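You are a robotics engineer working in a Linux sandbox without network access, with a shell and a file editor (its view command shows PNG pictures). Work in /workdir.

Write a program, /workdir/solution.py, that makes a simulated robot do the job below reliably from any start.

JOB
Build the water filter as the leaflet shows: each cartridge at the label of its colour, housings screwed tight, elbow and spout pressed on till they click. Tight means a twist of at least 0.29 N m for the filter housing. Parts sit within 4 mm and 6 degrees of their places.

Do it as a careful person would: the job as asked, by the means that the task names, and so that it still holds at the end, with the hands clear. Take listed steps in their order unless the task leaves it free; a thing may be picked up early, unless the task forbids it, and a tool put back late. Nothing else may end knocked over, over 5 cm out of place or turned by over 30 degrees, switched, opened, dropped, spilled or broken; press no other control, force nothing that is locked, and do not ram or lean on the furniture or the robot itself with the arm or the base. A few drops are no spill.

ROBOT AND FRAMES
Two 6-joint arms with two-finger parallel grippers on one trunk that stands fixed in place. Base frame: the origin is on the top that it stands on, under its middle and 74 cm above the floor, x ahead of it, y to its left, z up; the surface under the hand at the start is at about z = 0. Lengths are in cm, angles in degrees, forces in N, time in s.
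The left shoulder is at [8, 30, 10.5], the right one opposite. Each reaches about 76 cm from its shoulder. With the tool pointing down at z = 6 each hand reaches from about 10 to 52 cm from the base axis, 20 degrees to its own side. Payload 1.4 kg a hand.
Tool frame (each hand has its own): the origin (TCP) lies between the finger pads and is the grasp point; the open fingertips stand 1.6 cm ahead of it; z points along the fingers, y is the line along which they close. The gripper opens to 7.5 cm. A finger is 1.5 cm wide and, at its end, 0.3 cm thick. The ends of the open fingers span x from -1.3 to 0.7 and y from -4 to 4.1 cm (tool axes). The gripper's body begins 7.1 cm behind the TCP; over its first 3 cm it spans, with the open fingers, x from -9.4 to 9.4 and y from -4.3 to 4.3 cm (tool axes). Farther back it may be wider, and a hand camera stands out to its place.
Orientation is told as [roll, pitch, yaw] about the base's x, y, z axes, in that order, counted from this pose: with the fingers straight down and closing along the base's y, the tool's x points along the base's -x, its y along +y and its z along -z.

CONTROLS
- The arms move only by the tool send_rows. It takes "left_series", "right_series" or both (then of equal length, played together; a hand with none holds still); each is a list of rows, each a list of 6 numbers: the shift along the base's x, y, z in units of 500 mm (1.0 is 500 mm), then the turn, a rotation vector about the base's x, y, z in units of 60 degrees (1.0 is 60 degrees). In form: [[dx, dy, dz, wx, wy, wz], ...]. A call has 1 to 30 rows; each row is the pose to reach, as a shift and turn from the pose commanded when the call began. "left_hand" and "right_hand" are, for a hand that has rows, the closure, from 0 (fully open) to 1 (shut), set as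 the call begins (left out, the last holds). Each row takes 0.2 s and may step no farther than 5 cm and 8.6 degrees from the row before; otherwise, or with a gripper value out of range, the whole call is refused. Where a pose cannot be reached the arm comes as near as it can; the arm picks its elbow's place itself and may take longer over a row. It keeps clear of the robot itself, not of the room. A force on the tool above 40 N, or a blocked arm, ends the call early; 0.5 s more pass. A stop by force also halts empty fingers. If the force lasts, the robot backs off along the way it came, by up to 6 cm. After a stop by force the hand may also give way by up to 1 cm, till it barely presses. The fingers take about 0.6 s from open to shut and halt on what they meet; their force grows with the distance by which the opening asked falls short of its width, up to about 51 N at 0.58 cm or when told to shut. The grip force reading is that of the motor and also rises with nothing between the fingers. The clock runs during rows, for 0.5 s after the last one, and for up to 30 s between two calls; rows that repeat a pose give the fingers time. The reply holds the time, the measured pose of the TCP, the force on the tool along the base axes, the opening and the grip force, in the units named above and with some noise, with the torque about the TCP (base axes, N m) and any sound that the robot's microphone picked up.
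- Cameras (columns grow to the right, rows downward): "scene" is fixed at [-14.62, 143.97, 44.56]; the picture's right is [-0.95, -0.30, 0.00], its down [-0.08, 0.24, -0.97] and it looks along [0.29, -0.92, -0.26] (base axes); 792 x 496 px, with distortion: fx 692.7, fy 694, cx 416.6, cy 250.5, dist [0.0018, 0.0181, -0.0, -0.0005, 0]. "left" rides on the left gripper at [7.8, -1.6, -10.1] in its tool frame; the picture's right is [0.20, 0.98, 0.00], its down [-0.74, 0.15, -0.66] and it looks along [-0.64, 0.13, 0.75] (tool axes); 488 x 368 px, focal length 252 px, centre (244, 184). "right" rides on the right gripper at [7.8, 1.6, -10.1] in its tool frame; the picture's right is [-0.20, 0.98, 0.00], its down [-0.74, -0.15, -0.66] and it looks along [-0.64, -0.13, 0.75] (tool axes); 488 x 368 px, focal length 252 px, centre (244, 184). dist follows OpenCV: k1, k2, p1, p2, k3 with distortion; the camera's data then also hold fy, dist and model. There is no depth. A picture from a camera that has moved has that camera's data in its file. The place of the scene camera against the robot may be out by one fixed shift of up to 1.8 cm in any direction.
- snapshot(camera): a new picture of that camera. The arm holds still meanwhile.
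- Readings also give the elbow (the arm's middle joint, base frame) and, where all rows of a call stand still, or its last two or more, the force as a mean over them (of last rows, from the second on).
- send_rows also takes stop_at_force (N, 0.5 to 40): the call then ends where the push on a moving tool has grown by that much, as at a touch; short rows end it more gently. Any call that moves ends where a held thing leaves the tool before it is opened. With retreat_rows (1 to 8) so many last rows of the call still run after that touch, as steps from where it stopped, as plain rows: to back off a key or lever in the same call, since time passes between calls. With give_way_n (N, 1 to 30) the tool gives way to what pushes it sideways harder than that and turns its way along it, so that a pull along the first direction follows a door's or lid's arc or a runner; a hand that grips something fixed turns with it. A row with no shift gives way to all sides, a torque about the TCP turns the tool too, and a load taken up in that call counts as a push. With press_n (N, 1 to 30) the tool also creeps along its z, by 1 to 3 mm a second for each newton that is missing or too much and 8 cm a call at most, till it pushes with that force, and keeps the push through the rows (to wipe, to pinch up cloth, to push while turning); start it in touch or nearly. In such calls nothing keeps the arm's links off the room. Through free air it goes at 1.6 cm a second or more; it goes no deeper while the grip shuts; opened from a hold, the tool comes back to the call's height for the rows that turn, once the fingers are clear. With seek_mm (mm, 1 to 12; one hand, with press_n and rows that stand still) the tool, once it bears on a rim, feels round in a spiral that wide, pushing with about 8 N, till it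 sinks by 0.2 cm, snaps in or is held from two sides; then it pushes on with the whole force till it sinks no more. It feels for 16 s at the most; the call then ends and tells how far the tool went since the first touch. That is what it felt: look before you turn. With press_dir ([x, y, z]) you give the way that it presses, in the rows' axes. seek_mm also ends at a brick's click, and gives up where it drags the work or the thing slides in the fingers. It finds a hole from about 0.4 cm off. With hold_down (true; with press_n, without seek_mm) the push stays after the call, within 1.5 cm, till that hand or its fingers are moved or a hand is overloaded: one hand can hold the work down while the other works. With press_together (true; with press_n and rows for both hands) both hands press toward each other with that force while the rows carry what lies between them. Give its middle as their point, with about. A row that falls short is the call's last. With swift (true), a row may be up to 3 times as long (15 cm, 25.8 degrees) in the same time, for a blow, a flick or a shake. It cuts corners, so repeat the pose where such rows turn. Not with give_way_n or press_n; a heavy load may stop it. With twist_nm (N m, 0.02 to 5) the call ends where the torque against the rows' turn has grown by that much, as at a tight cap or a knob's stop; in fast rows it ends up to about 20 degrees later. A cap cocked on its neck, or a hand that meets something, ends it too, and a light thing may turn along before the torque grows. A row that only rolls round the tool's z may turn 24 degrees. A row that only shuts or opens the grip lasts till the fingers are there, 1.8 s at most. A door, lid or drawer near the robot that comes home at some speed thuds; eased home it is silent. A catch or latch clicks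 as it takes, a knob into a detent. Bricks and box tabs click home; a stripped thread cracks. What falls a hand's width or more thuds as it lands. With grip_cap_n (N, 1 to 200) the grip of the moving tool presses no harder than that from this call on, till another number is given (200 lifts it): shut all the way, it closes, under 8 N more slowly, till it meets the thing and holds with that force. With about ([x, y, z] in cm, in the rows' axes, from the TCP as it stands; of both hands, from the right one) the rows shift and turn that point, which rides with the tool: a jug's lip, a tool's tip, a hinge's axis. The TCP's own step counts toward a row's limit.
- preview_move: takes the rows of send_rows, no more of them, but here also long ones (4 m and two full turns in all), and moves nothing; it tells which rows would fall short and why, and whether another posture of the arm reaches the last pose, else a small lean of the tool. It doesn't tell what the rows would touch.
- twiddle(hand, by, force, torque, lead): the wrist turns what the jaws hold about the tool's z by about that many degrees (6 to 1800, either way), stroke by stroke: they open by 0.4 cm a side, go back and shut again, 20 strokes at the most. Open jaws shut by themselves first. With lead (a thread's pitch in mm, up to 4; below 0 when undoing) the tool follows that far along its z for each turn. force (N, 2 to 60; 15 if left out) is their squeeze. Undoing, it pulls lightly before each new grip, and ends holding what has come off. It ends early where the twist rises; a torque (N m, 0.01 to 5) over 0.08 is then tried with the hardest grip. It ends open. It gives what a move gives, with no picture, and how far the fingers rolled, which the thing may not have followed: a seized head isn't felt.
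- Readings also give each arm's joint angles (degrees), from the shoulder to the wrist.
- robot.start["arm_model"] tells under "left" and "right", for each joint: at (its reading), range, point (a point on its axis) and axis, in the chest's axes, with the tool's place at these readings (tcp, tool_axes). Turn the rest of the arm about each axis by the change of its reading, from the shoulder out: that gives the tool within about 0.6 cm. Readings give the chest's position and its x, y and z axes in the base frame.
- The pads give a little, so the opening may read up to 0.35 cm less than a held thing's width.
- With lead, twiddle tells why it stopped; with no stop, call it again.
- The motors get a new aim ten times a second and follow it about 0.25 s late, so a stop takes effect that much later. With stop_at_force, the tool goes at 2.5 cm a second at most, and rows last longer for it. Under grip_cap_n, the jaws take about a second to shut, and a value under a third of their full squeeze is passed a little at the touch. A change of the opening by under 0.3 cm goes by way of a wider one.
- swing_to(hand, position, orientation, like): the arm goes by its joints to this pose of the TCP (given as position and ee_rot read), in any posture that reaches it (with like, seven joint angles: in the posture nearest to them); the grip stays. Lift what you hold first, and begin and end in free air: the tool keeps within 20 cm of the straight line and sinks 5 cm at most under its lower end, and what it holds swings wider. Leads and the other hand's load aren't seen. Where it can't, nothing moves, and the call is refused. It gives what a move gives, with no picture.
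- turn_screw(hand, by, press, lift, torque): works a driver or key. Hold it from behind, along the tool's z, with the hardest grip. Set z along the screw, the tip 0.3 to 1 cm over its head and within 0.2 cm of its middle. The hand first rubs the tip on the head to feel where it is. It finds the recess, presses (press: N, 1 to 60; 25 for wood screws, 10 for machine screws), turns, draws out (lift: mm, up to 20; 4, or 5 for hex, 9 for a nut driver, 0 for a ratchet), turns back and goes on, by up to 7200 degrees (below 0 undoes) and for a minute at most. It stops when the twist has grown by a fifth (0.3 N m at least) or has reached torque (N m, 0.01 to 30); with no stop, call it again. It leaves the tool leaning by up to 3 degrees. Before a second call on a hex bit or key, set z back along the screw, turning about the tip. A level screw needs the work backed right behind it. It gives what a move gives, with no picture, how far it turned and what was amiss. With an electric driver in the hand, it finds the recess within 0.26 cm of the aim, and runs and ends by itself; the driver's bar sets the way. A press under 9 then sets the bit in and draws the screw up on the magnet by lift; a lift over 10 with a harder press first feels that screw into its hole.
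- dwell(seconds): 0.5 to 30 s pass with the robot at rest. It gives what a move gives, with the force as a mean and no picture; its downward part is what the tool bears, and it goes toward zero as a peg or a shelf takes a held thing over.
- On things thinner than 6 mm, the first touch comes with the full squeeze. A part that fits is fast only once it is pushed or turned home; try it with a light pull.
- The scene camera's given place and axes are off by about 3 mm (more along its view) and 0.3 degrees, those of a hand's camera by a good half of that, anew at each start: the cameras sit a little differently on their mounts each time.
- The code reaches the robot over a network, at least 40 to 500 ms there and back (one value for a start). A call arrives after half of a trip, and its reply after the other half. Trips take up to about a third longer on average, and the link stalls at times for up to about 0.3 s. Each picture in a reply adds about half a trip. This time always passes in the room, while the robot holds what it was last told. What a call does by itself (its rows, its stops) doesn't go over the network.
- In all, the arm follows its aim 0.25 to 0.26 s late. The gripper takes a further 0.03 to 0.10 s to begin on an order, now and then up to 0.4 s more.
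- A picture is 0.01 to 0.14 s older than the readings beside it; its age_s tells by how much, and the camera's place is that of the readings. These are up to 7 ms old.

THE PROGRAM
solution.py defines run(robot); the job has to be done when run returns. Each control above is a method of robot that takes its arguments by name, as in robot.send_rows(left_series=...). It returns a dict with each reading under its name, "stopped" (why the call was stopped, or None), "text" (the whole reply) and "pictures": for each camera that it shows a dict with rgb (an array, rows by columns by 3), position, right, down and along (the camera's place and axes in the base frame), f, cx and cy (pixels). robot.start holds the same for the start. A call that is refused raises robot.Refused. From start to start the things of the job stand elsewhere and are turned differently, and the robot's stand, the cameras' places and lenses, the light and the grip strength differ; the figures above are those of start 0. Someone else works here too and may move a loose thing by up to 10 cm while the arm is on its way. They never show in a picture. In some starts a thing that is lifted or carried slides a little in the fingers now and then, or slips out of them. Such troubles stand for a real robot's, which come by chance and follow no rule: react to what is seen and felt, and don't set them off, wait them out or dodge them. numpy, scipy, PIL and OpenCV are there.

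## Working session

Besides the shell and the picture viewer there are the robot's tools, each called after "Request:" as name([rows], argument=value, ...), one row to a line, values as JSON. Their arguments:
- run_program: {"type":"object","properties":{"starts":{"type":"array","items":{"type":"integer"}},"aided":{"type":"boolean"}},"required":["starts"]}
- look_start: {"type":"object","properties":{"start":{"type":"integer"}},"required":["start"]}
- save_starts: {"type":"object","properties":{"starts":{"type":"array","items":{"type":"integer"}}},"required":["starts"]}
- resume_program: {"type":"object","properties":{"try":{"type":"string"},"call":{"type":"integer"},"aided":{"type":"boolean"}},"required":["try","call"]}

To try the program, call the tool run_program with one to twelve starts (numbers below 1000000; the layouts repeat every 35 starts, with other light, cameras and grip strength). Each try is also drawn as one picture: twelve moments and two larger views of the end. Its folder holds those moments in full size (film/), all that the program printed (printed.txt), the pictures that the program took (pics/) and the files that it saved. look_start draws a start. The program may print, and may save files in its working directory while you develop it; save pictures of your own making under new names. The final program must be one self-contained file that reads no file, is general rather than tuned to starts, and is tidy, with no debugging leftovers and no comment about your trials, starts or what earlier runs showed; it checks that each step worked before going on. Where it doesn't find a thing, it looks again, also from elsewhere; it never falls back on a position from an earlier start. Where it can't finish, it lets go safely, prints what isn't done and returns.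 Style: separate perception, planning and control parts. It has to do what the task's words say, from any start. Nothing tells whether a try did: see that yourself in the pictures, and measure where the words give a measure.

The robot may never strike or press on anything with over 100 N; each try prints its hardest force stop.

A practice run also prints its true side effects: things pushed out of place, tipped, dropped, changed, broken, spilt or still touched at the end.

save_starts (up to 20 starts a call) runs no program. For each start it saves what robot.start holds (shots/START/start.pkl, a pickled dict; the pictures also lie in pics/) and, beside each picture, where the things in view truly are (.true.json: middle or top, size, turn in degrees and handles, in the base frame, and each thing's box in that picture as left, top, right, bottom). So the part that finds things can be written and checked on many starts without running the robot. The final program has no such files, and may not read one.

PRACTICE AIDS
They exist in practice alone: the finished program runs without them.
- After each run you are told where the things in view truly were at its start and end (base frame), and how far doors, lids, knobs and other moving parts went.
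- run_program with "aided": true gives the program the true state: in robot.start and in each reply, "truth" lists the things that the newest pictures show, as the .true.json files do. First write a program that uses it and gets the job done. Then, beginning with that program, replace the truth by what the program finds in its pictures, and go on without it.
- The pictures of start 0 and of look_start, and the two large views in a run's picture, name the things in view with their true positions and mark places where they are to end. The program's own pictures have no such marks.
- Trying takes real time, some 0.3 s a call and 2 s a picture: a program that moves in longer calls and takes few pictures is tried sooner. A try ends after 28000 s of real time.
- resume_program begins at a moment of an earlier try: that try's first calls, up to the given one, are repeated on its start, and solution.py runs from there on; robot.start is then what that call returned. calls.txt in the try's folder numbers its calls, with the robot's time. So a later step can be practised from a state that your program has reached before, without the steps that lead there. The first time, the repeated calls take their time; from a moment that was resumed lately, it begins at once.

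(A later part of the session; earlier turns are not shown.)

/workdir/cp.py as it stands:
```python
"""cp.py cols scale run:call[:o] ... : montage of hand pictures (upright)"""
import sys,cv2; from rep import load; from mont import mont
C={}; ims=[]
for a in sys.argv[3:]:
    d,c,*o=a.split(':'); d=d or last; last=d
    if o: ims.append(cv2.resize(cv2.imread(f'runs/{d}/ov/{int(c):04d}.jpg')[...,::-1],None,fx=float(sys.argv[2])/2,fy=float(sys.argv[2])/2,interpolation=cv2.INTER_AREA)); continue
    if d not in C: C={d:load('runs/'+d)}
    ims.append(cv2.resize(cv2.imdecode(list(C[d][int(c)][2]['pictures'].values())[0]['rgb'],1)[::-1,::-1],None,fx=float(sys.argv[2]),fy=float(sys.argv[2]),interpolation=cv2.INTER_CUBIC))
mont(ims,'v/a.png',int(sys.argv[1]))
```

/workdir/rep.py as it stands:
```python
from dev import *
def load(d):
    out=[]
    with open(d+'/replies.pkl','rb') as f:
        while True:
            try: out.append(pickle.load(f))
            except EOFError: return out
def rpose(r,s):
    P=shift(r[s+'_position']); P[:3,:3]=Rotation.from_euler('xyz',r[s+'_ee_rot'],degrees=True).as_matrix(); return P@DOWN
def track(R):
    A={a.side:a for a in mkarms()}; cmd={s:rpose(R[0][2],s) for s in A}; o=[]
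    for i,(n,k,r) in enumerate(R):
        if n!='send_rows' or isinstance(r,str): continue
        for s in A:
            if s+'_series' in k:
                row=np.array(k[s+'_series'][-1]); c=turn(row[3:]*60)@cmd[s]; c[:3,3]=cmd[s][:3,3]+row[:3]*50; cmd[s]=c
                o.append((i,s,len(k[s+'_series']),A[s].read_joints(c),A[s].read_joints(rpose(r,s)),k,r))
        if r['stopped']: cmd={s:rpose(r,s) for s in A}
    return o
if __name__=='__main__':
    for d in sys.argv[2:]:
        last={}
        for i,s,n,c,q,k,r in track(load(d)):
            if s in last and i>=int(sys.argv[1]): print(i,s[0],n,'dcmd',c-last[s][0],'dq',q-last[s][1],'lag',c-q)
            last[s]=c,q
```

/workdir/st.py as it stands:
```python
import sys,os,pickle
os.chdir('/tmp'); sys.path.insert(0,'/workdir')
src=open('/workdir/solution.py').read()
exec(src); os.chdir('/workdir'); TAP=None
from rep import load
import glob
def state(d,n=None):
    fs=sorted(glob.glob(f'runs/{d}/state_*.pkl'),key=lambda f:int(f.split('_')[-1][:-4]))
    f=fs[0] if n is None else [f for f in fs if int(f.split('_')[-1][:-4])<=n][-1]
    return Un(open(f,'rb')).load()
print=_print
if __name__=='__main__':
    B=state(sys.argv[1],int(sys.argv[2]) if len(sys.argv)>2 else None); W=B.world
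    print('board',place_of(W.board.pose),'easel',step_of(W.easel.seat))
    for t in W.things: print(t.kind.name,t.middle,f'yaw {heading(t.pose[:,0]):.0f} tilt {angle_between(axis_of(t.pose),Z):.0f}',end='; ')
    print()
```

Request:
run_program(starts=[153,129,130,131,132,133,134,135,136,137,138,139])

```text
start 153: the program ran to its end; ended at 1387 s after 686 calls; force stops 0; side effects: none; picture: runs/027_start153/film.png
truly, at the start (base frame, cm): filter manifold middle [16.0, 6.9, 4.1], turned -96.0 degrees; housing seal middle [20.5, 29.5, 1.7], turned -90.0 degrees; cartridge washer middle [40.0, 13.5, 1.6], turned -90.0 degrees; cream filter cartridge middle [37.2, 45.1, 4.7], turned 90.0 degrees; centring cap middle [20.1, -19.6, 1.6], turned -78.0 degrees; housing seal middle [30.0, 29.5, 1.7], turned -90.0 degrees; cartridge washer middle [40.0, 6.0, 1.6], turned -90.0 degrees; black filter cartridge middle [43.7, 40.4, 4.7], turned -25.0 degrees; centring cap middle [39.4, -18.7, 1.6], turned 120.0 degrees; housing seal middle [39.5, 29.5, 1.7], turned -90.0 degrees; orange filter cartridge middle [28.5, 36.8, 4.7], turned 159.0 degrees; centring cap middle [33.7, -33.3, 1.6], turned -105.0 degrees; filter housing middle [25.3, -33.0, 6.4], turned 47.0 degrees; filter housing middle [30.0, -24.0, 6.4], turned -90.0 degrees; filter housing middle [33.4, -7.1, 6.4], turned -168.0 degrees; inlet elbow middle [42.3, 22.7, 2.4], turned 92.0 degrees
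truly, at the end (base frame, cm): filter manifold middle [15.6, 6.8, 4.0], turned -96.0 degrees; housing seal middle [14.7, -1.6, 3.9], turned 153.0 degrees; cream filter cartridge middle [15.9, 15.2, 10.0], turned 45.0 degrees; centring cap middle [15.6, 15.2, 14.2], turned -79.0 degrees; housing seal middle [16.5, 15.2, 4.1], turned -69.0 degrees; black filter cartridge middle [15.0, 6.8, 10.0], turned -72.0 degrees; centring cap middle [14.6, 6.8, 14.2], turned -158.0 degrees; housing seal middle [15.6, 6.8, 4.0], turned -126.0 degrees; orange filter cartridge middle [14.2, -1.6, 9.9], turned 120.0 degrees; centring cap middle [13.7, -1.6, 14.1], turned -105.0 degrees; filter housing middle [14.2, -1.6, 9.9], turned 169.0 degrees; filter housing middle [15.1, 6.8, 10.0], turned -32.0 degrees; filter housing middle [15.9, 15.1, 10.0], turned -119.0 degrees; inlet elbow middle [17.0, 21.6, 5.9], turned -98.0 degrees; swan-neck spout middle [11.6, -7.2, 10.1], turned -96.0 degrees

start 129: the program ran to its end; ended at 1335 s after 631 calls; force stops 0; side effects: none; picture: runs/027_start129/film.png
truly, at the start (base frame, cm): filter manifold middle [24.7, 15.3, 4.1], turned -104.0 degrees; housing seal middle [25.5, 39.5, 1.7], turned -90.0 degrees; cartridge washer middle [45.0, 23.5, 1.6], turned -90.0 degrees; cream filter cartridge middle [32.2, 63.6, 4.0], turned 122.0 degrees; centring cap middle [43.3, -13.1, 1.6], turned -31.0 degrees; housing seal middle [35.0, 39.5, 1.7], turned -90.0 degrees; cartridge washer middle [45.0, 16.0, 1.6], turned -90.0 degrees; black filter cartridge middle [57.1, 52.3, 1.9], turned -81.0 degrees; centring cap middle [37.8, 16.7, 1.6], turned 165.0 degrees; housing seal middle [44.5, 39.5, 1.7],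 turned -90.0 degrees; cartridge washer middle [45.0, 8.5, 1.6], turned -90.0 degrees; orange filter cartridge middle [24.0, 46.3, 4.7], turned -162.0 degrees; centring cap middle [25.5, -8.9, 1.6], turned -175.0 degrees; filter housing middle [3.7, -10.0, 5.7], turned 81.0 degrees; filter housing middle [29.3, -16.5, 6.4], turned 99.0 degrees; filter housing middle [38.3, -23.5, 6.4], turned -104.0 degrees
truly, at the end (base frame, cm): filter manifold middle [24.7, 15.4, 4.1], turned -104.0 degrees; housing seal middle [22.7, 7.2, 4.1], turned -111.0 degrees; cream filter cartridge middle [26.7, 23.5, 10.1], turned 55.0 degrees; centring cap middle [24.7, 15.3, 14.4], turned -18.0 degrees; housing seal middle [26.8, 23.5, 4.1], turned -126.0 degrees; black filter cartridge middle [24.7, 15.4, 10.2], turned -32.0 degrees; centring cap middle [26.8, 23.5, 14.3], turned -138.0 degrees; housing seal middle [24.7, 15.4, 4.1], turned -146.0 degrees; orange filter cartridge middle [22.6, 7.2, 10.2], turned 97.0 degrees; centring cap middle [22.7, 7.3, 14.4], turned 165.0 degrees; filter housing middle [22.7, 7.2, 10.1], turned 121.0 degrees; filter housing middle [26.8, 23.5, 10.1], turned 135.0 degrees; filter housing middle [24.7, 15.4, 10.1], turned -53.0 degrees; inlet elbow middle [28.3, 29.8, 5.9], turned -105.0 degrees; swan-neck spout middle [19.3, 2.0, 10.6], turned -105.0 degrees

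start 130: the program ran to its end; ended at 1282 s after 688 calls; force stops 0; side effects: none; picture: runs/027_start130/film.png
truly, at the start (base frame, cm): filter manifold middle [33.5, 16.0, 4.1], turned -90.0 degrees; housing seal middle [25.5, 39.5, 1.7], turned -90.0 degrees; cartridge washer middle [45.0, 23.5, 1.6], turned -90.0 degrees; cream filter cartridge middle [39.7, 54.8, 4.7], turned -164.0 degrees; centring cap middle [8.8, 8.8, 0.9], turned 139.0 degrees; housing seal middle [35.0, 39.5, 1.7], turned -90.0 degrees; cartridge washer middle [45.0, 16.0, 1.6], turned -90.0 degrees; black filter cartridge middle [47.1, 63.3, 1.9], turned -2.0 degrees; centring cap middle [49.0, -22.8, 1.6], turned 66.0 degrees; housing seal middle [44.5, 39.5, 1.7], turned -90.0 degrees; orange filter cartridge middle [14.7, 49.6, 1.9], turned 85.0 degrees; centring cap middle [48.3, -5.8, 1.6], turned -54.0 degrees; filter housing middle [29.5, -22.2, 6.4], turned -124.0 degrees; filter housing middle [31.6, -11.4, 6.4], turned -147.0 degrees; filter housing middle [41.4, -21.5, 6.4], turned 9.0 degrees; inlet elbow middle [45.8, 27.7, 2.4], turned 5.0 degrees
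truly, at the end (base frame, cm): filter manifold middle [33.5, 16.0, 4.1], turned -90.0 degrees; housing seal middle [33.5, 7.6, 4.1], turned 162.0 degrees; cream filter cartridge middle [33.4, 24.4, 10.1], turned 139.0 degrees; centring cap middle [33.4, 24.4, 14.3], turned -176.0 degrees; housing seal middle [33.5, 24.5, 4.1], turned -130.0 degrees; black filter cartridge middle [33.5, 16.0, 10.2], turned 144.0 degrees; centring cap middle [33.5, 7.6, 14.4], turned -150.0 degrees; housing seal middle [33.5, 16.1, 4.1], turned -142.0 degrees; orange filter cartridge middle [33.5, 7.6, 10.2], turned 59.0 degrees; centring cap middle [33.5, 16.0, 14.4], turned -87.0 degrees; filter housing middle [33.5, 16.0, 10.1], turned -78.0 degrees; filter housing middle [33.5, 24.4, 10.1], turned -115.0 degrees; filter housing middle [33.5, 7.6, 10.1], turned 42.0 degrees; inlet elbow middle [33.5, 30.9, 5.9], turned -91.0 degrees; swan-neck spout middle [31.5, 1.7, 10.6], turned -89.0 degrees

start 131: the program ran to its end; ended at 1160 s after 722 calls; force stops 0; side effects: none; picture: runs/027_start131/film.png
truly, at the start (base frame, cm): filter manifold middle [33.5, -24.0, 4.1], turned -90.0 degrees; housing seal middle [25.5, -0.5, 1.7], turned -90.0 degrees; cartridge washer middle [45.0, -16.5, 1.6], turned -90.0 degrees; cream filter cartridge middle [34.7, 11.6, 4.7], turned 39.0 degrees; centring cap middle [17.3, -44.8, 0.9], turned -32.0 degrees; housing seal middle [35.0, -0.5, 1.7], turned -90.0 degrees; cartridge washer middle [45.0, -24.0, 1.6], turned -90.0 degrees; black filter cartridge middle [46.2, 14.3, 4.7], turned 114.0 degrees; centring cap middle [14.4, -52.5, 0.9], turned -172.0 degrees; housing seal middle [44.5, -0.5, 1.7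], turned -90.0 degrees; cartridge washer middle [45.0, -31.5, 1.6], turned -90.0 degrees; orange filter cartridge middle [11.9, 7.0, 4.0], turned 82.0 degrees; centring cap middle [39.0, -47.2, 1.6], turned -7.0 degrees; filter housing middle [25.5, -54.0, 6.4], turned -90.0 degrees; filter housing middle [32.5, -62.2, 6.4], turned -172.0 degrees; filter housing middle [44.1, -62.0, 6.4], turned -32.0 degrees
truly, at the end (base frame, cm): filter manifold middle [33.5, -24.0, 4.1], turned -90.0 degrees; housing seal middle [33.5, -15.6, 4.1], turned -102.0 degrees; cream filter cartridge middle [33.5, -15.7, 10.1], turned 9.0 degrees; centring cap middle [33.4, -32.4, 14.4], turned -53.0 degrees; black filter cartridge middle [33.5, -24.0, 10.2], turned 84.0 degrees; centring cap middle [33.4, -24.0, 14.4], turned -92.0 degrees; housing seal middle [33.5, -32.5, 4.1], turned -135.0 degrees; orange filter cartridge middle [33.5, -32.4, 10.2], turned 2.0 degrees; centring cap middle [33.5, -15.6, 14.3], turned 40.0 degrees; filter housing middle [33.5, -24.0, 10.1], turned -27.0 degrees; filter housing middle [33.5, -32.4, 10.1], turned -136.0 degrees; filter housing middle [33.5, -15.6, 10.1], turned 39.0 degrees; inlet elbow middle [33.5, -9.2, 5.9], turned -90.0 degrees; swan-neck spout middle [31.4, -38.3, 10.6], turned -90.0 degrees

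start 132: the program ran to its end; ended at 1148 s after 696 calls; force stops 0; side effects: none; picture: runs/027_start132/film.png
truly, at the start (base frame, cm): filter manifold middle [33.5, 16.0, 4.1], turned -90.0 degrees; housing seal middle [25.5, 39.5, 1.7], turned -90.0 degrees; cartridge washer middle [45.0, 23.5, 1.6], turned -90.0 degrees; cream filter cartridge middle [23.9, 64.0, 1.9], turned -171.0 degrees; centring cap middle [14.5, 15.1, 0.9], turned 102.0 degrees; housing seal middle [35.0, 39.5, 1.7], turned -90.0 degrees; cartridge washer middle [45.0, 16.0, 1.6], turned -90.0 degrees; black filter cartridge middle [54.9, 50.5, 4.0], turned -1.0 degrees; centring cap middle [22.7, -22.9, 1.6], turned -81.0 degrees; housing seal middle [44.5, 39.5, 1.7], turned -90.0 degrees; cartridge washer middle [45.0, 8.5, 1.6], turned -90.0 degrees; orange filter cartridge middle [27.6, 48.4, 4.7], turned 116.0 degrees; centring cap middle [57.0, -9.6, 0.9], turned 123.0 degrees; filter housing middle [23.1, -13.0, 6.4], turned 56.0 degrees; filter housing middle [36.3, -24.0, 6.4], turned 47.0 degrees; filter housing middle [43.0, -6.6, 6.4], turned 61.0 degrees
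truly, at the end (base frame, cm): filter manifold middle [33.5, 16.0, 4.1], turned -90.0 degrees; housing seal middle [33.4, 7.6, 4.1], turned -159.0 degrees; housing seal middle [33.4, 24.5, 4.1], turned -113.0 degrees; black filter cartridge middle [33.4, 16.0, 10.2], turned -53.0 degrees; centring cap middle [33.4, 7.6, 14.4], turned -113.0 degrees; housing seal middle [33.5, 16.1, 4.1], turned -124.0 degrees; orange filter cartridge middle [33.4, 7.6, 10.2], turned 44.0 degrees; centring cap middle [33.4, 16.0, 14.4], turned 162.0 degrees; filter housing middle [33.5, 24.4, 10.1], turned 118.0 degrees; filter housing middle [33.5, 7.6, 10.1], turned 84.0 degrees; filter housing middle [33.5, 16.0, 10.1], turned 56.0 degrees; inlet elbow middle [33.5, 30.9, 5.9], turned -90.0 degrees; swan-neck spout middle [31.4, 1.7, 10.6], turned -90.0 degrees

start 133: the program ran to its end; ended at 1210 s after 694 calls; force stops 0; side effects: none; picture: runs/027_start133/film.png
truly, at the start (base frame, cm): filter manifold middle [33.5, 16.0, 4.1], turned -90.0 degrees; housing seal middle [25.5, 39.5, 1.7], turned -90.0 degrees; cartridge washer middle [45.0, 23.5, 1.6], turned -90.0 degrees; cream filter cartridge middle [31.5, 52.1, 4.7], turned -156.0 degrees; centring cap middle [21.0, -2.7, 1.6], turned -152.0 degrees; housing seal middle [35.0, 39.5, 1.7], turned -90.0 degrees; cartridge washer middle [45.0, 16.0, 1.6], turned -90.0 degrees; black filter cartridge middle [44.2, 55.3, 4.7], turned -148.0 degrees; centring cap middle [18.8, 11.1, 1.4], turned 50.0 degrees; housing seal middle [44.5, 39.5, 1.7], turned -90.0 degrees; cartridge washer middle [45.0, 8.5, 1.6], turned -90.0 degrees; orange filter cartridge middle [11.8, 40.3, 4.0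], turned -31.0 degrees; centring cap middle [61.8, -8.8, 0.9], turned -45.0 degrees; filter housing middle [25.3, -11.7, 6.4], turned 32.0 degrees; filter housing middle [43.7, -12.7, 6.4], turned -83.0 degrees; filter housing middle [48.6, -21.7, 6.4], turned -110.0 degrees
truly, at the end (base frame, cm): filter manifold middle [33.5, 16.0, 4.1], turned -90.0 degrees; housing seal middle [33.4, 16.0, 4.1], turned 112.0 degrees; cream filter cartridge middle [33.5, 24.4, 10.1], turned -174.0 degrees; centring cap middle [33.5, 16.0, 14.4], turned -94.0 degrees; housing seal middle [33.4, 7.6, 4.1], turned 141.0 degrees; black filter cartridge middle [33.5, 16.0, 10.2], turned 100.0 degrees; centring cap middle [33.5, 24.4, 14.3], turned -8.0 degrees; housing seal middle [33.5, 24.4, 4.1], turned 120.0 degrees; orange filter cartridge middle [33.4, 7.6, 10.2], turned -124.0 degrees; centring cap middle [33.4, 7.6, 14.4], turned 16.0 degrees; filter housing middle [33.5, 16.0, 10.1], turned 65.0 degrees; filter housing middle [33.5, 24.4, 10.1], turned -56.0 degrees; filter housing middle [33.5, 7.6, 10.1], turned -83.0 degrees; inlet elbow middle [33.5, 30.9, 5.9], turned -91.0 degrees; swan-neck spout middle [31.4, 1.7, 10.6], turned -90.0 degrees

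start 134: the program ran to its end; ended at 1208 s after 677 calls; force stops 0; side effects: none; picture: runs/027_start134/film.png
truly, at the start (base frame, cm): filter manifold middle [33.5, 16.0, 4.1], turned -90.0 degrees; housing seal middle [25.5, 39.5, 1.7], turned -90.0 degrees; cartridge washer middle [45.0, 23.5, 1.6], turned -90.0 degrees; cream filter cartridge middle [34.5, 46.5, 4.7], turned 138.0 degrees; centring cap middle [18.8, 20.9, 1.4], turned 78.0 degrees; housing seal middle [35.0, 39.5, 1.7], turned -90.0 degrees; cartridge washer middle [45.0, 16.0, 1.6], turned -90.0 degrees; black filter cartridge middle [41.5, 52.6, 4.7], turned 53.0 degrees; centring cap middle [47.8, -21.8, 1.6], turned 51.0 degrees; housing seal middle [44.5, 39.5, 1.7], turned -90.0 degrees; cartridge washer middle [45.0, 8.5, 1.6], turned -90.0 degrees; orange filter cartridge middle [28.0, 55.6, 4.7], turned -113.0 degrees; centring cap middle [5.7, 11.4, 0.9], turned -147.0 degrees; filter housing middle [25.2, -4.9, 6.4], turned -173.0 degrees; filter housing middle [35.1, -9.9, 6.4], turned 60.0 degrees; filter housing middle [39.7, -21.3, 6.4], turned 175.0 degrees
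truly, at the end (base frame, cm): filter manifold middle [33.5, 16.0, 4.1], turned -90.0 degrees; housing seal middle [33.5, 16.1, 4.1], turned -87.0 degrees; cream filter cartridge middle [33.5, 24.5, 10.1], turned 97.0 degrees; centring cap middle [33.4, 24.5, 14.3], turned 43.0 degrees; housing seal middle [33.5, 7.7, 4.1], turned -152.0 degrees; black filter cartridge middle [33.4, 16.0, 10.2], turned -7.0 degrees; centring cap middle [33.4, 7.7, 14.4], turned 179.0 degrees; housing seal middle [33.4, 24.4, 4.1], turned -124.0 degrees; orange filter cartridge middle [33.5, 7.7, 10.2], turned 155.0 degrees; centring cap middle [33.4, 16.0, 14.4], turned -131.0 degrees; filter housing middle [33.5, 24.4, 10.1], turned -124.0 degrees; filter housing middle [33.5, 16.0, 10.1], turned 61.0 degrees; filter housing middle [33.5, 7.6, 10.1], turned -160.0 degrees; inlet elbow middle [33.5, 30.9, 5.9], turned -89.0 degrees; swan-neck spout middle [31.4, 1.8, 10.6], turned -91.0 degrees

start 135: the program ran to its end; ended at 1169 s after 658 calls; force stops 0; side effects: none; picture: runs/027_start135/film.png
truly, at the start (base frame, cm): filter manifold middle [30.2, 17.4, 4.1], turned -93.0 degrees; housing seal middle [25.5, 39.5, 1.7], turned -90.0 degrees; cartridge washer middle [45.0, 23.5, 1.6], turned -90.0 degrees; cream filter cartridge middle [37.0, 51.7, 4.7], turned 131.0 degrees; centring cap middle [13.7, 4.6, 0.9], turned -3.0 degrees; housing seal middle [35.0, 39.5, 1.7], turned -90.0 degrees; cartridge washer middle [45.0, 16.0, 1.6], turned -90.0 degrees; black filter cartridge middle [57.1, 42.9, 4.0], turned -178.0 degrees; centring cap middle [48.9, -19.2, 1.6], turned 131.0 degrees; housing seal middle [44.5, 39.5, 1.7], turned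 -90.0 degrees; cartridge washer middle [45.0, 8.5, 1.6], turned -90.0 degrees; orange filter cartridge middle [25.5, 49.5, 4.7], turned -90.0 degrees; centring cap middle [12.9, -6.0, 0.9], turned 130.0 degrees; filter housing middle [13.8, -15.0, 2.8], turned -99.0 degrees; filter housing middle [39.1, -19.1, 6.4], turned 169.0 degrees; filter housing middle [44.0, -8.8, 6.4], turned 95.0 degrees
truly, at the end (base frame, cm): filter manifold middle [30.2, 17.4, 4.1], turned -93.0 degrees; housing seal middle [29.8, 9.0, 4.1], turned -135.0 degrees; cream filter cartridge middle [30.6, 25.8, 10.1], turned 71.0 degrees; centring cap middle [30.6, 25.8, 14.3], turned 51.0 degrees; housing seal middle [30.7, 25.8, 4.1], turned -129.0 degrees; black filter cartridge middle [30.2, 17.5, 10.2], turned 149.0 degrees; centring cap middle [29.8, 9.1, 14.4], turned 103.0 degrees; housing seal middle [30.2, 17.4, 4.1], turned -133.0 degrees; orange filter cartridge middle [29.7, 9.1, 10.2], turned -175.0 degrees; centring cap middle [30.1, 17.5, 14.4], turned -167.0 degrees; filter housing middle [29.7, 9.0, 10.1], turned 171.0 degrees; filter housing middle [30.2, 17.4, 10.1], turned -137.0 degrees; filter housing middle [30.7, 25.8, 10.1], turned 148.0 degrees; inlet elbow middle [31.0, 32.3, 5.9], turned -94.0 degrees; swan-neck spout middle [27.3, 3.2, 10.6], turned -92.0 degrees

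start 136: the program ran to its end; ended at 1309 s after 637 calls; force stops 0; side effects: none; picture: runs/027_start136/film.png
truly, at the start (base frame, cm): filter manifold middle [33.5, 11.0, 4.1], turned -90.0 degrees; housing seal middle [25.5, 34.5, 1.7], turned -90.0 degrees; cartridge washer middle [45.0, 18.5, 1.6], turned -90.0 degrees; cream filter cartridge middle [37.5, 45.1, 4.7], turned 63.0 degrees; centring cap middle [23.1, 21.1, 1.6], turned -161.0 degrees; housing seal middle [35.0, 34.5, 1.7], turned -90.0 degrees; cartridge washer middle [45.0, 11.0, 1.6], turned -90.0 degrees; black filter cartridge middle [47.0, 46.0, 4.7], turned 127.0 degrees; centring cap middle [24.2, -13.5, 1.6], turned -123.0 degrees; housing seal middle [44.5, 34.5, 1.7], turned -90.0 degrees; cartridge washer middle [45.0, 3.5, 1.6], turned -90.0 degrees; orange filter cartridge middle [21.7, 42.8, 4.7], turned 142.0 degrees; centring cap middle [18.2, -1.1, 1.3], turned 145.0 degrees; filter housing middle [20.4, -21.7, 6.4], turned -156.0 degrees; filter housing middle [30.1, -29.0, 6.4], turned 109.0 degrees; filter housing middle [47.4, -21.9, 6.4], turned 131.0 degrees
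truly, at the end (base frame, cm): filter manifold middle [33.5, 11.0, 4.1], turned -90.0 degrees; housing seal middle [33.5, 19.4, 4.1], turned -113.0 degrees; cream filter cartridge middle [33.4, 19.4, 10.1], turned 18.0 degrees; centring cap middle [33.4, 19.4, 14.3], turned -166.0 degrees; housing seal middle [33.4, 2.6, 4.1], turned -74.0 degrees; black filter cartridge middle [33.4, 11.0, 10.2], turned 72.0 degrees; centring cap middle [33.4, 2.6, 14.4], turned -80.0 degrees; housing seal middle [33.4, 10.9, 4.1], turned -138.0 degrees; orange filter cartridge middle [33.4, 2.6, 10.2], turned 69.0 degrees; centring cap middle [33.4, 11.0, 14.4], turned 161.0 degrees; filter housing middle [33.5, 19.4, 10.1], turned -96.0 degrees; filter housing middle [33.5, 2.6, 10.1], turned 140.0 degrees; filter housing middle [33.5, 11.0, 10.1], turned 176.0 degrees; inlet elbow middle [33.5, 25.9, 5.9], turned -90.0 degrees; swan-neck spout middle [31.4, -3.3, 10.6], turned -90.0 degrees

start 137: the program ran to its end; ended at 1228 s after 673 calls; force stops 0; side effects: none; picture: runs/027_start137/film.png
truly, at the start (base frame, cm): filter manifold middle [28.5, 16.0, 4.1], turned -90.0 degrees; housing seal middle [20.5, 39.5, 1.7], turned -90.0 degrees; cartridge washer middle [40.0, 23.5, 1.6], turned -90.0 degrees; centring cap middle [34.6, -23.1, 1.6], turned 50.0 degrees; housing seal middle [30.0, 39.5, 1.7], turned -90.0 degrees; cartridge washer middle [40.0, 16.0, 1.6], turned -90.0 degrees; black filter cartridge middle [41.4, 47.3, 4.7], turned -170.0 degrees; centring cap middle [38.8, -4.5, 1.6], turned -1.0 degrees; housing seal middle [39.5, 39.5, 1.7], turned -90.0 degrees; cartridge washer middle [40.0, 8.5, 1.6], turned -90.0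 degrees; orange filter cartridge middle [9.9, 49.3, 1.9], turned -84.0 degrees; centring cap middle [18.6, 13.7, 1.6], turned 153.0 degrees; filter housing middle [11.8, -5.7, 6.0], turned 157.0 degrees; filter housing middle [28.6, -7.6, 6.4], turned 153.0 degrees; filter housing middle [37.3, -13.5, 6.4], turned -27.0 degrees; inlet elbow middle [36.5, 28.9, 2.4], turned -106.0 degrees
truly, at the end (base frame, cm): filter manifold middle [28.5, 16.0, 4.1], turned -90.0 degrees; housing seal middle [28.5, 16.0, 4.1], turned -108.0 degrees; cream filter cartridge middle [28.5, 24.4, 10.1], turned -94.0 degrees; centring cap middle [28.4, 16.0, 14.4], turned 94.0 degrees; housing seal middle [28.5, 24.4, 4.1], turned -122.0 degrees; black filter cartridge middle [28.4, 16.0, 10.2], turned 137.0 degrees; centring cap middle [28.4, 7.6, 14.4], turned 52.0 degrees; housing seal middle [28.4, 7.6, 4.1], turned -151.0 degrees; orange filter cartridge middle [28.4, 7.6, 10.2], turned -122.0 degrees; centring cap middle [28.4, 24.4, 14.3], turned -138.0 degrees; filter housing middle [28.5, 7.6, 10.1], turned -144.0 degrees; filter housing middle [28.5, 24.4, 10.1], turned -158.0 degrees; filter housing middle [28.5, 16.0, 10.1], turned -19.0 degrees; inlet elbow middle [28.5, 30.9, 5.9], turned -89.0 degrees; swan-neck spout middle [26.4, 1.7, 10.6], turned -90.0 degrees

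start 138: the program ran to its end; ended at 881 s after 351 calls; force stops 0; side effects: none; picture: runs/027_start138/film.png
truly, at the start (base frame, cm): filter manifold middle [33.5, 6.0, 4.1], turned -90.0 degrees; housing seal middle [25.5, 29.5, 1.7], turned -90.0 degrees; cartridge washer middle [45.0, 13.5, 1.6], turned -90.0 degrees; cream filter cartridge middle [42.8, 38.9, 4.7], turned -49.0 degrees; centring cap middle [26.6, -32.1, 1.6], turned -88.0 degrees; housing seal middle [35.0, 29.5, 1.7], turned -90.0 degrees; cartridge washer middle [45.0, 6.0, 1.6], turned -90.0 degrees; black filter cartridge middle [55.5, 33.4, 4.0], turned -80.0 degrees; centring cap middle [12.1, -11.0, 0.9], turned -75.0 degrees; housing seal middle [44.5, 29.5, 1.7], turned -90.0 degrees; cartridge washer middle [45.0, -1.5, 1.6], turned -90.0 degrees; orange filter cartridge middle [36.3, 45.5, 4.7], turned 161.0 degrees; centring cap middle [39.7, -14.8, 1.6], turned 67.0 degrees; filter housing middle [22.9, -12.8, 6.4], turned -30.0 degrees; filter housing middle [36.6, -28.7, 6.4], turned -125.0 degrees; filter housing middle [46.3, -28.8, 6.4], turned -5.0 degrees
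truly, at the end (base frame, cm): filter manifold middle [33.5, 6.0, 4.1], turned -90.0 degrees; housing seal middle [33.5, 14.4, 4.2], turned -126.0 degrees; cartridge washer middle [33.5, 14.4, 5.9], turned -86.0 degrees; cream filter cartridge middle [42.8, 38.9, 4.7], turned -49.0 degrees; centring cap middle [26.6, -32.1, 1.6], turned -88.0 degrees; housing seal middle [33.5, 6.0, 4.2], turned -83.0 degrees; cartridge washer middle [34.6, 6.2, 7.0], turned -50.0 degrees; black filter cartridge middle [55.5, 33.4, 4.0], turned -80.0 degrees; centring cap middle [12.1, -11.0, 0.9], turned -75.0 degrees; housing seal middle [33.6, -2.4, 4.2], turned -128.0 degrees; cartridge washer middle [45.0, -1.5, 1.6], turned -90.0 degrees; orange filter cartridge middle [36.3, 45.5, 4.7], turned 161.0 degrees; centring cap middle [39.7, -14.8, 1.6], turned 67.0 degrees; filter housing middle [31.8, -19.9, 6.4], turned -62.0 degrees; filter housing middle [36.6, -28.7, 6.4], turned -125.0 degrees; filter housing middle [46.3, -28.8, 6.4], turned -5.0 degrees

start 139: the program ran to its end; ended at 1241 s after 717 calls; force stops 0; side effects: none; picture: runs/027_start139/film.png
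truly, at the start (base frame, cm): filter manifold middle [33.5, 16.0, 4.1], turned -90.0 degrees; housing seal middle [25.5, 39.5, 1.7], turned -90.0 degrees; cartridge washer middle [45.0, 23.5, 1.6], turned -90.0 degrees; cream filter cartridge middle [39.5, 51.8, 4.7], turned 177.0 degrees; centring cap middle [32.9, -7.8, 1.6], turned -36.0 degrees; housing seal middle [35.0, 39.5, 1.7], turned -90.0 degrees; cartridge washer middle [45.0, 16.0, 1.6], turned -90.0 degrees; black filter cartridge middle [34.8, 63.0, 1.9], turned -2.0 degrees; centring cap middle [10.1, 12.7, 0.9], turned -1.0 degrees; housing seal middle [44.5, 39.5, 1.7], turned -90.0 degrees; cartridge washer middle [45.0, 8.5, 1.6], turned -90.0 degrees; orange filter cartridge middle [28.9, 49.6, 4.7], turned 165.0 degrees; filter housing middle [14.6, -11.9, 5.7], turned -37.0 degrees; filter housing middle [33.3, -17.6, 6.4], turned 72.0 degrees; filter housing middle [42.5, -18.3, 6.4], turned 96.0 degrees; inlet elbow middle [48.9, 31.4, 2.4], turned 49.0 degrees
truly, at the end (base frame, cm): filter manifold middle [33.4, 16.1, 4.1], turned -90.0 degrees; housing seal middle [33.4, 7.7, 4.1], turned -68.0 degrees; cartridge washer middle [33.4, 16.1, 5.9], turned -115.0 degrees; cream filter cartridge middle [33.4, 24.5, 10.1], turned 135.0 degrees; centring cap middle [33.4, 7.7, 14.4], turned 23.0 degrees; housing seal middle [33.4, 16.1, 4.1], turned -139.0 degrees; black filter cartridge middle [33.4, 16.1, 10.2], turned -3.0 degrees; centring cap middle [33.4, 24.5, 14.3], turned 27.0 degrees; housing seal middle [33.5, 24.5, 4.1], turned -114.0 degrees; orange filter cartridge middle [33.4, 7.7, 10.2], turned 89.0 degrees; centring cap middle [33.4, 16.1, 14.4], turned 88.0 degrees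; filter housing middle [33.4, 7.7, 10.1], turned -100.0 degrees; filter housing middle [33.5, 24.5, 10.1], turned 145.0 degrees; filter housing middle [33.4, 16.1, 10.1], turned 155.0 degrees; inlet elbow middle [33.5, 30.9, 5.9], turned -90.0 degrees; swan-neck spout middle [31.4, 1.7, 10.6], turned -89.0 degrees
```

```bash
cd /workdir; ./summ 027; grep -c "leant" runs/027*/log.txt; grep -h "heard" runs/027*/log.txt | sed 's/.*heard/heard/' | cut -c1-60 | sed 's/[0-9.]\+//g' | sort | uniq -c; grep -n "ADVANCE\|MOVE\|PRINT\|SLIDE\|SITS\|heard\|left the" runs/027_start138/log.txt | cut -c1-200 | tail -50
```

```text
== runs/027_start129 165 pics; END cpu 53    mem 262 MB wall 42 | misses: 
   The filter is built. @1110
== runs/027_start130 177 pics; END cpu 56    mem 263 MB wall 41 | misses:  1 spout 
   The filter is built. @1191
== runs/027_start131 178 pics; END cpu 54    mem 261 MB wall 44 | misses:  11 elbow 
   The filter is built. @1205
== runs/027_start132 172 pics; END cpu 52    mem 245 MB wall 42 | misses:  3 housing 
   The filter is built. @1193
== runs/027_start133 180 pics; END cpu 59    mem 246 MB wall 41 | misses:  3 cap 
   the left arm was stopped in row 5 (left hand): the held thing left the tool; the commanded pose is now the measured one. @58
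   The filter is built. @1199
== runs/027_start134 177 pics; END cpu 62    mem 268 MB wall 39 | misses:  1 elbow 
   The filter is built. @1186
== runs/027_start135 170 pics; END cpu 54    mem 246 MB wall 38 | misses: 
   The filter is built. @1148
== runs/027_start136 163 pics; END cpu 47    mem 247 MB wall 42 | misses:  1 elbow 1 spout 
   The filter is built. @1087
== runs/027_start137 177 pics; END cpu 56    mem 244 MB wall 39 | misses:  2 spout 
   the elbow doesn't sit right. @1059
   The filter is built. @1137
== runs/027_start138 134 pics; END cpu 205    mem 245 MB wall 17 | misses: 
   the washer isn't in the fingers. @251
   no way is found to mount the washer. @284,306,328,376,398,420,466,488
   Giving up no way is found to mount the washer @489
   Not done: washer at station 2, washer at station 3, cream cartridge at station 1, black cartridge at station 2, orange cartridge at station  @491
== runs/027_start139 187 pics; END cpu 64    mem 258 MB wall 39 | misses:  2 spout 
   the cap isn't where it was. @488
   the left arm was stopped in row 19 (left hand): the held thing left the tool; the commanded pose is now the measured one. @609
   The filter is built. @1212
== runs/027_start153 178 pics; END cpu 62    mem 257 MB wall 50 | misses: 
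   the washer isn't where it was. @263
   the spout isn't where it was. @1026
   The filter is built. @1122
runs/027_start129/log.txt:0
runs/027_start130/log.txt:0
runs/027_start131/log.txt:0
runs/027_start132/log.txt:0
runs/027_start133/log.txt:0
runs/027_start134/log.txt:0
runs/027_start135/log.txt:0
runs/027_start136/log.txt:0
runs/027_start137/log.txt:0
runs/027_start138/log.txt:0
runs/027_start139/log.txt:0
runs/027_start153/log.txt:0
     22 heard: snap
      1 heard: thud | stopped in row  (left hand): the held thing 
41:=== ADVANCE seal 3 call 40 cpu 13
43:MOVE seal left tilt -0 cost 0.6 [25.46 29.41  1.68] -> [33.49 14.32  3.89] station 1
79:  SLIDE seal True [ 0.01 -0.03  0.64]
85:   SITS seal True [ 0.02 -0.03  0.02  0.99 -0.15 -0.  ]
86:=== ADVANCE seal 2 call 67 cpu 15
88:MOVE seal left tilt -0 cost 0.7 [35.07 29.42  1.68] -> [33.63  6.01  3.88] station 2
123:  SLIDE seal True [-0.06 -0.03  0.64]
129:   SITS seal True [ 0.01 -0.03  0.    1.36  0.37  0.  ]
130:=== ADVANCE seal 1 call 93 cpu 16
132:MOVE seal left tilt 10 cost 1.2 [44.59 29.46  1.67] -> [33.67 -2.37  3.85] station 3
172:  SLIDE seal True [0.01 0.   0.51]
178:   SITS seal True [ 0.01  0.02  0.06 -0.25  0.09  0.  ]
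179:=== ADVANCE washer 3 call 124 cpu 18
181:MOVE washer left tilt 10 cost 1.2 [45.06 13.42  1.64] -> [33.62 14.32  5.61] station 1
213:  SLIDE washer True [-0.04 -0.07  0.6 ]
219:   SITS washer True [-0.02  0.01  0.07  1.19 -0.15  0.  ]
220:=== ADVANCE washer 2 call 147 cpu 19
222:MOVE washer left tilt 10 cost 1.6 [45.03  5.91  1.64] -> [33.61  5.88  5.75] station 2
250:#165 t250 send l n3 {'stop_at_force': 15} [34.01, 6.7, 7.64] F [0.7, -1.2, 0.6] T [-0.05, 0.11, -0.05] w 1.82 15.3 stopped in row 3 (left hand): the held thing left the tool; the commanded pose is
251:PRINT Trying again: the washer isn't in the fingers.
254:=== ADVANCE washer 2 call 167 cpu 21
284:PRINT Trying again: no way is found to mount the washer.
285:=== ADVANCE washer 2 call 191 cpu 47
306:PRINT Trying again: no way is found to mount the washer.
307:=== ADVANCE washer 2 call 209 cpu 68
328:PRINT Trying again: no way is found to mount the washer.
329:=== ADVANCE washer 2 call 227 cpu 90
331:MOVE spout right tilt 20 cost 1.4 [47.16 -8.54  7.14] -> [ 34. -42.   0.] None
355:=== ADVANCE washer 2 call 244 cpu 96
376:PRINT Trying again: no way is found to mount the washer.
377:=== ADVANCE washer 2 call 262 cpu 118
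398:PRINT Trying again: no way is found to mount the washer.
399:=== ADVANCE washer 2 call 280 cpu 139
420:PRINT Trying again: no way is found to mount the washer.
421:=== ADVANCE washer 2 call 298 cpu 159
423:MOVE housing right tilt 12 cost 1.0 [ 23.03 -12.87   6.42] -> [ 32.  -20.    0.7] None
445:=== ADVANCE washer 2 call 314 cpu 165
466:PRINT Trying again: no way is found to mount the washer.
467:=== ADVANCE washer 2 call 332 cpu 184
488:PRINT Trying again: no way is found to mount the washer.
489:PRINT Giving up no way is found to mount the washer
491:PRINT Not done: washer at station 2, washer at station 3, cream cartridge at station 1, black cartridge at station 2, orange cartridge at station 3, cap at station 1, cap at station 2, cap at stat
```

```bash
cd /workdir; sed -n 222,284p runs/027_start138/log.txt | cut -c1-200; python st.py 027_start138 191; python st.py 027_start138 227; python st.py 027_start138 332; python cp.py 3 0.65 027_start138:155:o 027_start138:161:o 027_start138:163:o 027_start138:169 027_start138:171 027_start138:173
```

```text
MOVE washer left tilt 10 cost 1.6 [45.03  5.91  1.64] -> [33.61  5.88  5.75] station 2
#148 t230 send l n12 {'left_hand': 0.41333333333333333} [44.5, 6.88, 11.81] F [9.0, -4.6, 3.2] T [0.03, 0.02, 0.01] w 4.41 0.1 
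#149 snap left
   fit washer sup 0.99 n 37 moved [ 0.07 -0.1   0.02] turn 0.0 tilt 0.0 at [45.11  5.81  1.67]
#150 t232 send l n7  [44.56, 6.68, 7.05] F [0.4, -0.3, 1.5] T [0.05, 0.04, 0.03] w 4.41 0.2 
#151 snap left
   fit washer sup 0.96 n 36 moved [-0.14 -0.03 -0.04] turn 0.0 tilt 0.0 at [44.91  5.85  1.61]
#152 t234 send l n5  [45.06, 6.54, 3.52] F [0.7, -1.0, 1.0] T [0.03, 0.03, 0.03] w 4.41 0.1 
#153 t235 send l n3  [45.19, 6.51, 2.88] F [-0.5, -0.4, 0.9] T [0.04, 0.02, 0.05] w 4.41 0.0 
#154 t237 send l n3 {'grip_cap_n': 15, 'left_hand': 1.0} [45.21, 6.48, 2.72] F [4.0, -2.7, 2.5] T [0.06, -0.04, 0.0] w 2.6 13.3 
#155 t238 send l n2 {'left_hand': 1.0} [45.22, 6.49, 2.7] F [1.3, -0.8, 0.3] T [0.02, 0.0, 0.05] w 2.62 11.8 
#156 t239 send l n5  [45.16, 6.52, 4.59] F [-3.5, 2.4, -1.8] T [-0.02, -0.04, 0.01] w 2.62 11.9 
#157 snap left
   fit washer sup 0.88 n 32 moved [-0.19 -0.09  0.51] turn 14.8 tilt 14.7 at [44.7   5.82  4.  ]
#158 t243 send l n14  [34.19, 6.57, 10.29] F [3.6, -2.4, 1.7] T [-0.04, 0.09, 0.0] w 2.62 11.9 
#159 snap left
   fit washer sup 0.83 n 30 moved [ 0.05 -0.01 -0.03] turn 1.1 tilt 1.5 at [33.65  5.76  9.88]
   fit manifold sup 0.96 n 274 moved [ 0.03 -0.02  0.06] turn 0.3 tilt 0.1 at [33.63  5.87  4.15]
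#160 t245 send l n3  [34.15, 6.76, 9.1] F [-1.2, 0.8, -0.5] T [0.01, -0.01, 0.02] w 2.62 11.7 
#161 snap left
   fit washer sup 0.85 n 30 moved [ 0.03 -0.01 -0.03] turn 0.6 tilt 0.8 at [33.64  5.96  8.62]
   fit manifold sup 0.94 n 273 moved [0.05 0.03 0.02] turn 0.2 tilt 0.1 at [33.65  5.91  4.12]
#162 t246 send l n2  [34.18, 6.72, 8.69] F [0.0, 0.1, 1.2] T [0.03, -0.01, -0.04] w 2.62 11.7 
#163 snap left
   fit washer sup 0.84 n 30 moved [ 0.04 -0.01 -0.03] turn 0.4 tilt 0.7 at [33.7   5.92  8.17]
   fit manifold sup 0.94 n 273 moved [ 0.06  0.09 -0.  ] turn 0.2 tilt 0.1 at [33.67  5.98  4.1 ]
  rel before [0.05 0.04 2.27] [0. 0.]
#164 t248 send l n3 {'stop_at_force': 15} [34.18, 6.74, 8.53] F [0.6, -1.3, 4.2] T [0.0, 0.06, 0.03] w 2.61 11.5 
#165 t250 send l n3 {'stop_at_force': 15} [34.01, 6.7, 7.64] F [0.7, -1.2, 0.6] T [-0.05, 0.11, -0.05] w 1.82 15.3 stopped in row 3 (left hand): the held thing left the tool; the commanded pose is now
PRINT Trying again: the washer isn't in the fingers.
#166 t251 send l n3 {'left_hand': 0.41333333333333333} [34.31, 7.08, 7.98] F [-1.4, 1.5, -1.3] T [0.03, -0.05, -0.02] w 4.42 0.0 
#167 t252 send l n5  [33.06, 6.66, 12.82] F [0.5, -0.3, -1.2] T [-0.07, 0.02, -0.05] w 4.42 0.0 
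=== ADVANCE washer 2 call 167 cpu 21
   mem 245 MB wall 6
#168 t258 send l n21 {'left_hand': 0.96} [35.84, 2.07, 25.2] F [5.0, -4.3, 4.8] T [0.14, 0.03, -0.03] w 0.42 0.2 
#169 snap left
#170 t263 send l n24 {'left_hand': 0.96} [32.34, 22.53, 23.37] F [3.6, -1.2, 3.3] T [0.02, 0.03, 0.06] w 0.42 0.1 
#171 snap left
#172 t267 send l n14 {'left_hand': 0.96} [41.36, 0.88, 25.42] F [-3.1, 4.3, -3.6] T [-0.08, 0.02, 0.02] w 0.42 0.1 
#173 snap left
   fit manifold sup 0.91 n 565 moved [-0.03  0.07  0.16] turn 0.4 tilt 0.3 at [33.63  6.05  4.26]
   fit washer sup 0.19 n 21 moved [ 0.34 -0.21  0.47] turn 1.0 tilt 1.1 at [34.    5.75  6.37]
   fit washer sup 0.00 n 0 moved [-0. -0.  0.] turn 0.0 tilt 0.1 at [33.67 -2.43  5.89]
#174 t294 send l n16 {'left_hand': 0.96} [29.3, -2.52, 21.53] F [0.0, -1.4, 0.9] T [0.07, -0.05, 0.01] w 0.42 0.1 
#175 t297 send l n16 {'left_hand': 0.96} [21.27, -13.46, 23.23] F [-1.1, 4.2, -3.3] T [0.02, -0.04, -0.06] w 0.42 0.1 
#176 snap left
#177 t301 send l n15 {'left_hand': 0.96} [37.91, 30.78, 26.66] F [2.4, -0.4, 2.0] T [0.03, 0.01, 0.06] w 0.42 0.1 
#178 snap left
#179 t306 send l n22 {'left_hand': 0.96} [14.87, 22.73, 17.86] F [0.6, 0.9, 1.3] T [0.0, 0.02, 0.02] w 0.42 0.1 
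#180 snap left
#181 t312 send l n20 {'left_hand': 0.96} [20.39, 40.79, 20.91] F [1.2, -1.0, 2.0] T [-0.04, 0.04, 0.0] w 0.42 0.0 
#182 snap left
#183 t318 send l n26  [28.97, 29.92, 56.34] F [0.0, 0.6, -0.5] T [0.04, 0.04, 0.0] w 0.42 0.1 
#184 t322 send r n20 {'right_hand': 0.96} [18.66, -29.79, 17.38] F [0.7, -0.4, 0.3] T [-0.01, -0.07, -0.06] w 0.33 0.0 
#185 snap right
#186 t325 send r n9 {'right_hand': 0.96} [36.7, -37.2, 26.22] F [-3.3, -0.3, -3.9] T [0.05, 0.02, -0.05] w 0.33 0.1 
#187 snap right
#188 t330 send r n23 {'right_hand': 0.96} [32.09, 2.81, 21.86] F [-1.5, -1.8, -1.2] T [-0.03, -0.04, 0.01] w 0.33 0.0 
#189 snap right
#190 t334 send r n14 {'right_hand': 0.96} [31.88, -11.32, 26.64] F [2.4, 0.8, 3.3] T [-0.07, -0.06, 0.0] w 0.33 0.1 
#191 snap right
   fit manifold sup 0.75 n 508 moved [-0.03 -0.02 -0.32] turn 1.3 tilt 1.4 at [33.58  5.88  3.77]
PRINT Trying again: no way is found to mount the washer.
board [35.56  5.9  -0.01] easel [18.47  0.42  0.2  -0.44  1.41 -1.75]
manifold [33.64  5.92  5.72] yaw -90 tilt 0; housing [ 36.68 -28.78   6.4 ] yaw 0 tilt 0; housing [ 22.98 -12.87   6.42] yaw -0 tilt 0; housing [ 46.43 -28.89   6.39] yaw 0 tilt 0; cream cartridge [42.91 38.91  4.69] yaw -0 tilt 0; black cartridge [55.61 33.48  3.98] yaw 0 tilt 0; orange cartridge [36.45 45.53  4.67] yaw -0 tilt 0; cap [ 26.65 -32.16   1.6 ] yaw -0 tilt 0; cap [ 39.8  -14.82   1.59] yaw 0 tilt 0; cap [ 12.11 -11.08   0.91] yaw -0 tilt 0; washer [45.12 -1.56  1.64] yaw -0 tilt 0; washer [33.64 14.32  5.91] yaw -90 tilt 0; seal [33.63 -2.48  4.14] yaw -90 tilt 0; seal [33.64  5.92  4.15] yaw -90 tilt 0; seal [33.64 14.32  4.15] yaw -90 tilt 0; spout [47.15 -8.53  7.12] yaw -89 tilt 0; elbow [47.38 20.22  2.4 ] yaw -49 tilt 0; washer [45.13 -1.5   1.64] yaw 89 tilt 0; 
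board [35.57  5.91 -0.01] easel [18.47  0.42  0.2  -0.44  1.41 -1.75]
manifold [33.64  5.92  5.72] yaw -90 tilt 0; housing [ 36.7 -28.8   6.4] yaw 0 tilt 0; housing [ 23.01 -12.89   6.42] yaw -0 tilt 0; housing [ 46.45 -28.91   6.38] yaw 0 tilt 0; cream cartridge [42.91 38.93  4.68] yaw 0 tilt 0; black cartridge [55.63 33.5   3.95] yaw 0 tilt 1; orange cartridge [36.47 45.56  4.66] yaw -0 tilt 1; cap [ 26.67 -32.16   1.6 ] yaw -0 tilt 0; cap [ 39.83 -14.83   1.6 ] yaw 0 tilt 0; cap [ 12.13 -11.07   0.91] yaw -0 tilt 0; washer [45.14 -1.59  1.64] yaw -0 tilt 0; washer [33.64 14.32  5.91] yaw -90 tilt 0; seal [33.63 -2.48  4.13] yaw -90 tilt 0; seal [33.63  5.92  4.14] yaw -90 tilt 0; seal [33.63 14.32  4.15] yaw -90 tilt 0; spout [47.16 -8.54  7.14] yaw -90 tilt 0; elbow [47.37 20.22  2.41] yaw -49 tilt 0; washer [45.11 -1.51  1.63] yaw 89 tilt 0; 
board [35.58  5.92 -0.01] easel [18.47  0.42  0.2  -0.44  1.41 -1.75]
manifold [33.64  5.95  5.71] yaw -90 tilt 0; housing [ 36.73 -28.8    6.38] yaw 0 tilt 0; housing [ 31.97 -19.89   6.41] yaw 15 tilt 0; housing [ 46.48 -28.91   6.37] yaw 0 tilt 0; cream cartridge [42.91 38.97  4.7 ] yaw 0 tilt 0; black cartridge [55.69 33.52  3.94] yaw -0 tilt 1; orange cartridge [36.47 45.59  4.67] yaw -0 tilt 1; cap [ 26.7  -32.16   1.6 ] yaw -0 tilt 0; cap [ 39.85 -14.83   1.59] yaw 0 tilt 0; cap [ 12.16 -11.06   0.91] yaw -0 tilt 0; washer [45.13 -1.53  1.62] yaw -0 tilt 0; washer [33.63 14.35  5.9 ] yaw -90 tilt 0; seal [33.65 -2.45  4.12] yaw -90 tilt 0; seal [33.64  5.95  4.14] yaw -90 tilt 0; seal [33.63 14.35  4.15] yaw -90 tilt 0; spout [ 34.   -42.1    6.39] yaw -122 tilt 0; elbow [47.39 20.24  2.43] yaw -49 tilt 0; washer [45.12 -1.51  1.62] yaw 89 tilt 0; [ WARN:0@0.281] global loadsave.cpp:275 findDecoder imread_('runs/027_start138/ov/0155.jpg'):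 can't open/read file: check file path/integrity
Traceback (most recent call last):
  File "/workdir/cp.py", line 6, in <module>
    if o: ims.append(cv2.resize(cv2.imread(f'runs/{d}/ov/{int(c):04d}.jpg')[...,::-1],None,fx=float(sys.argv[2])/2,fy=float(sys.argv[2])/2,interpolation=cv2.INTER_AREA)); continue
                                ~~~~~~~~~~~~~~~~~~~~~~~~~~~~~~~~~~~~~~~~~~~^^^^^^^^^^
TypeError: 'NoneType' object is not subscriptable
```

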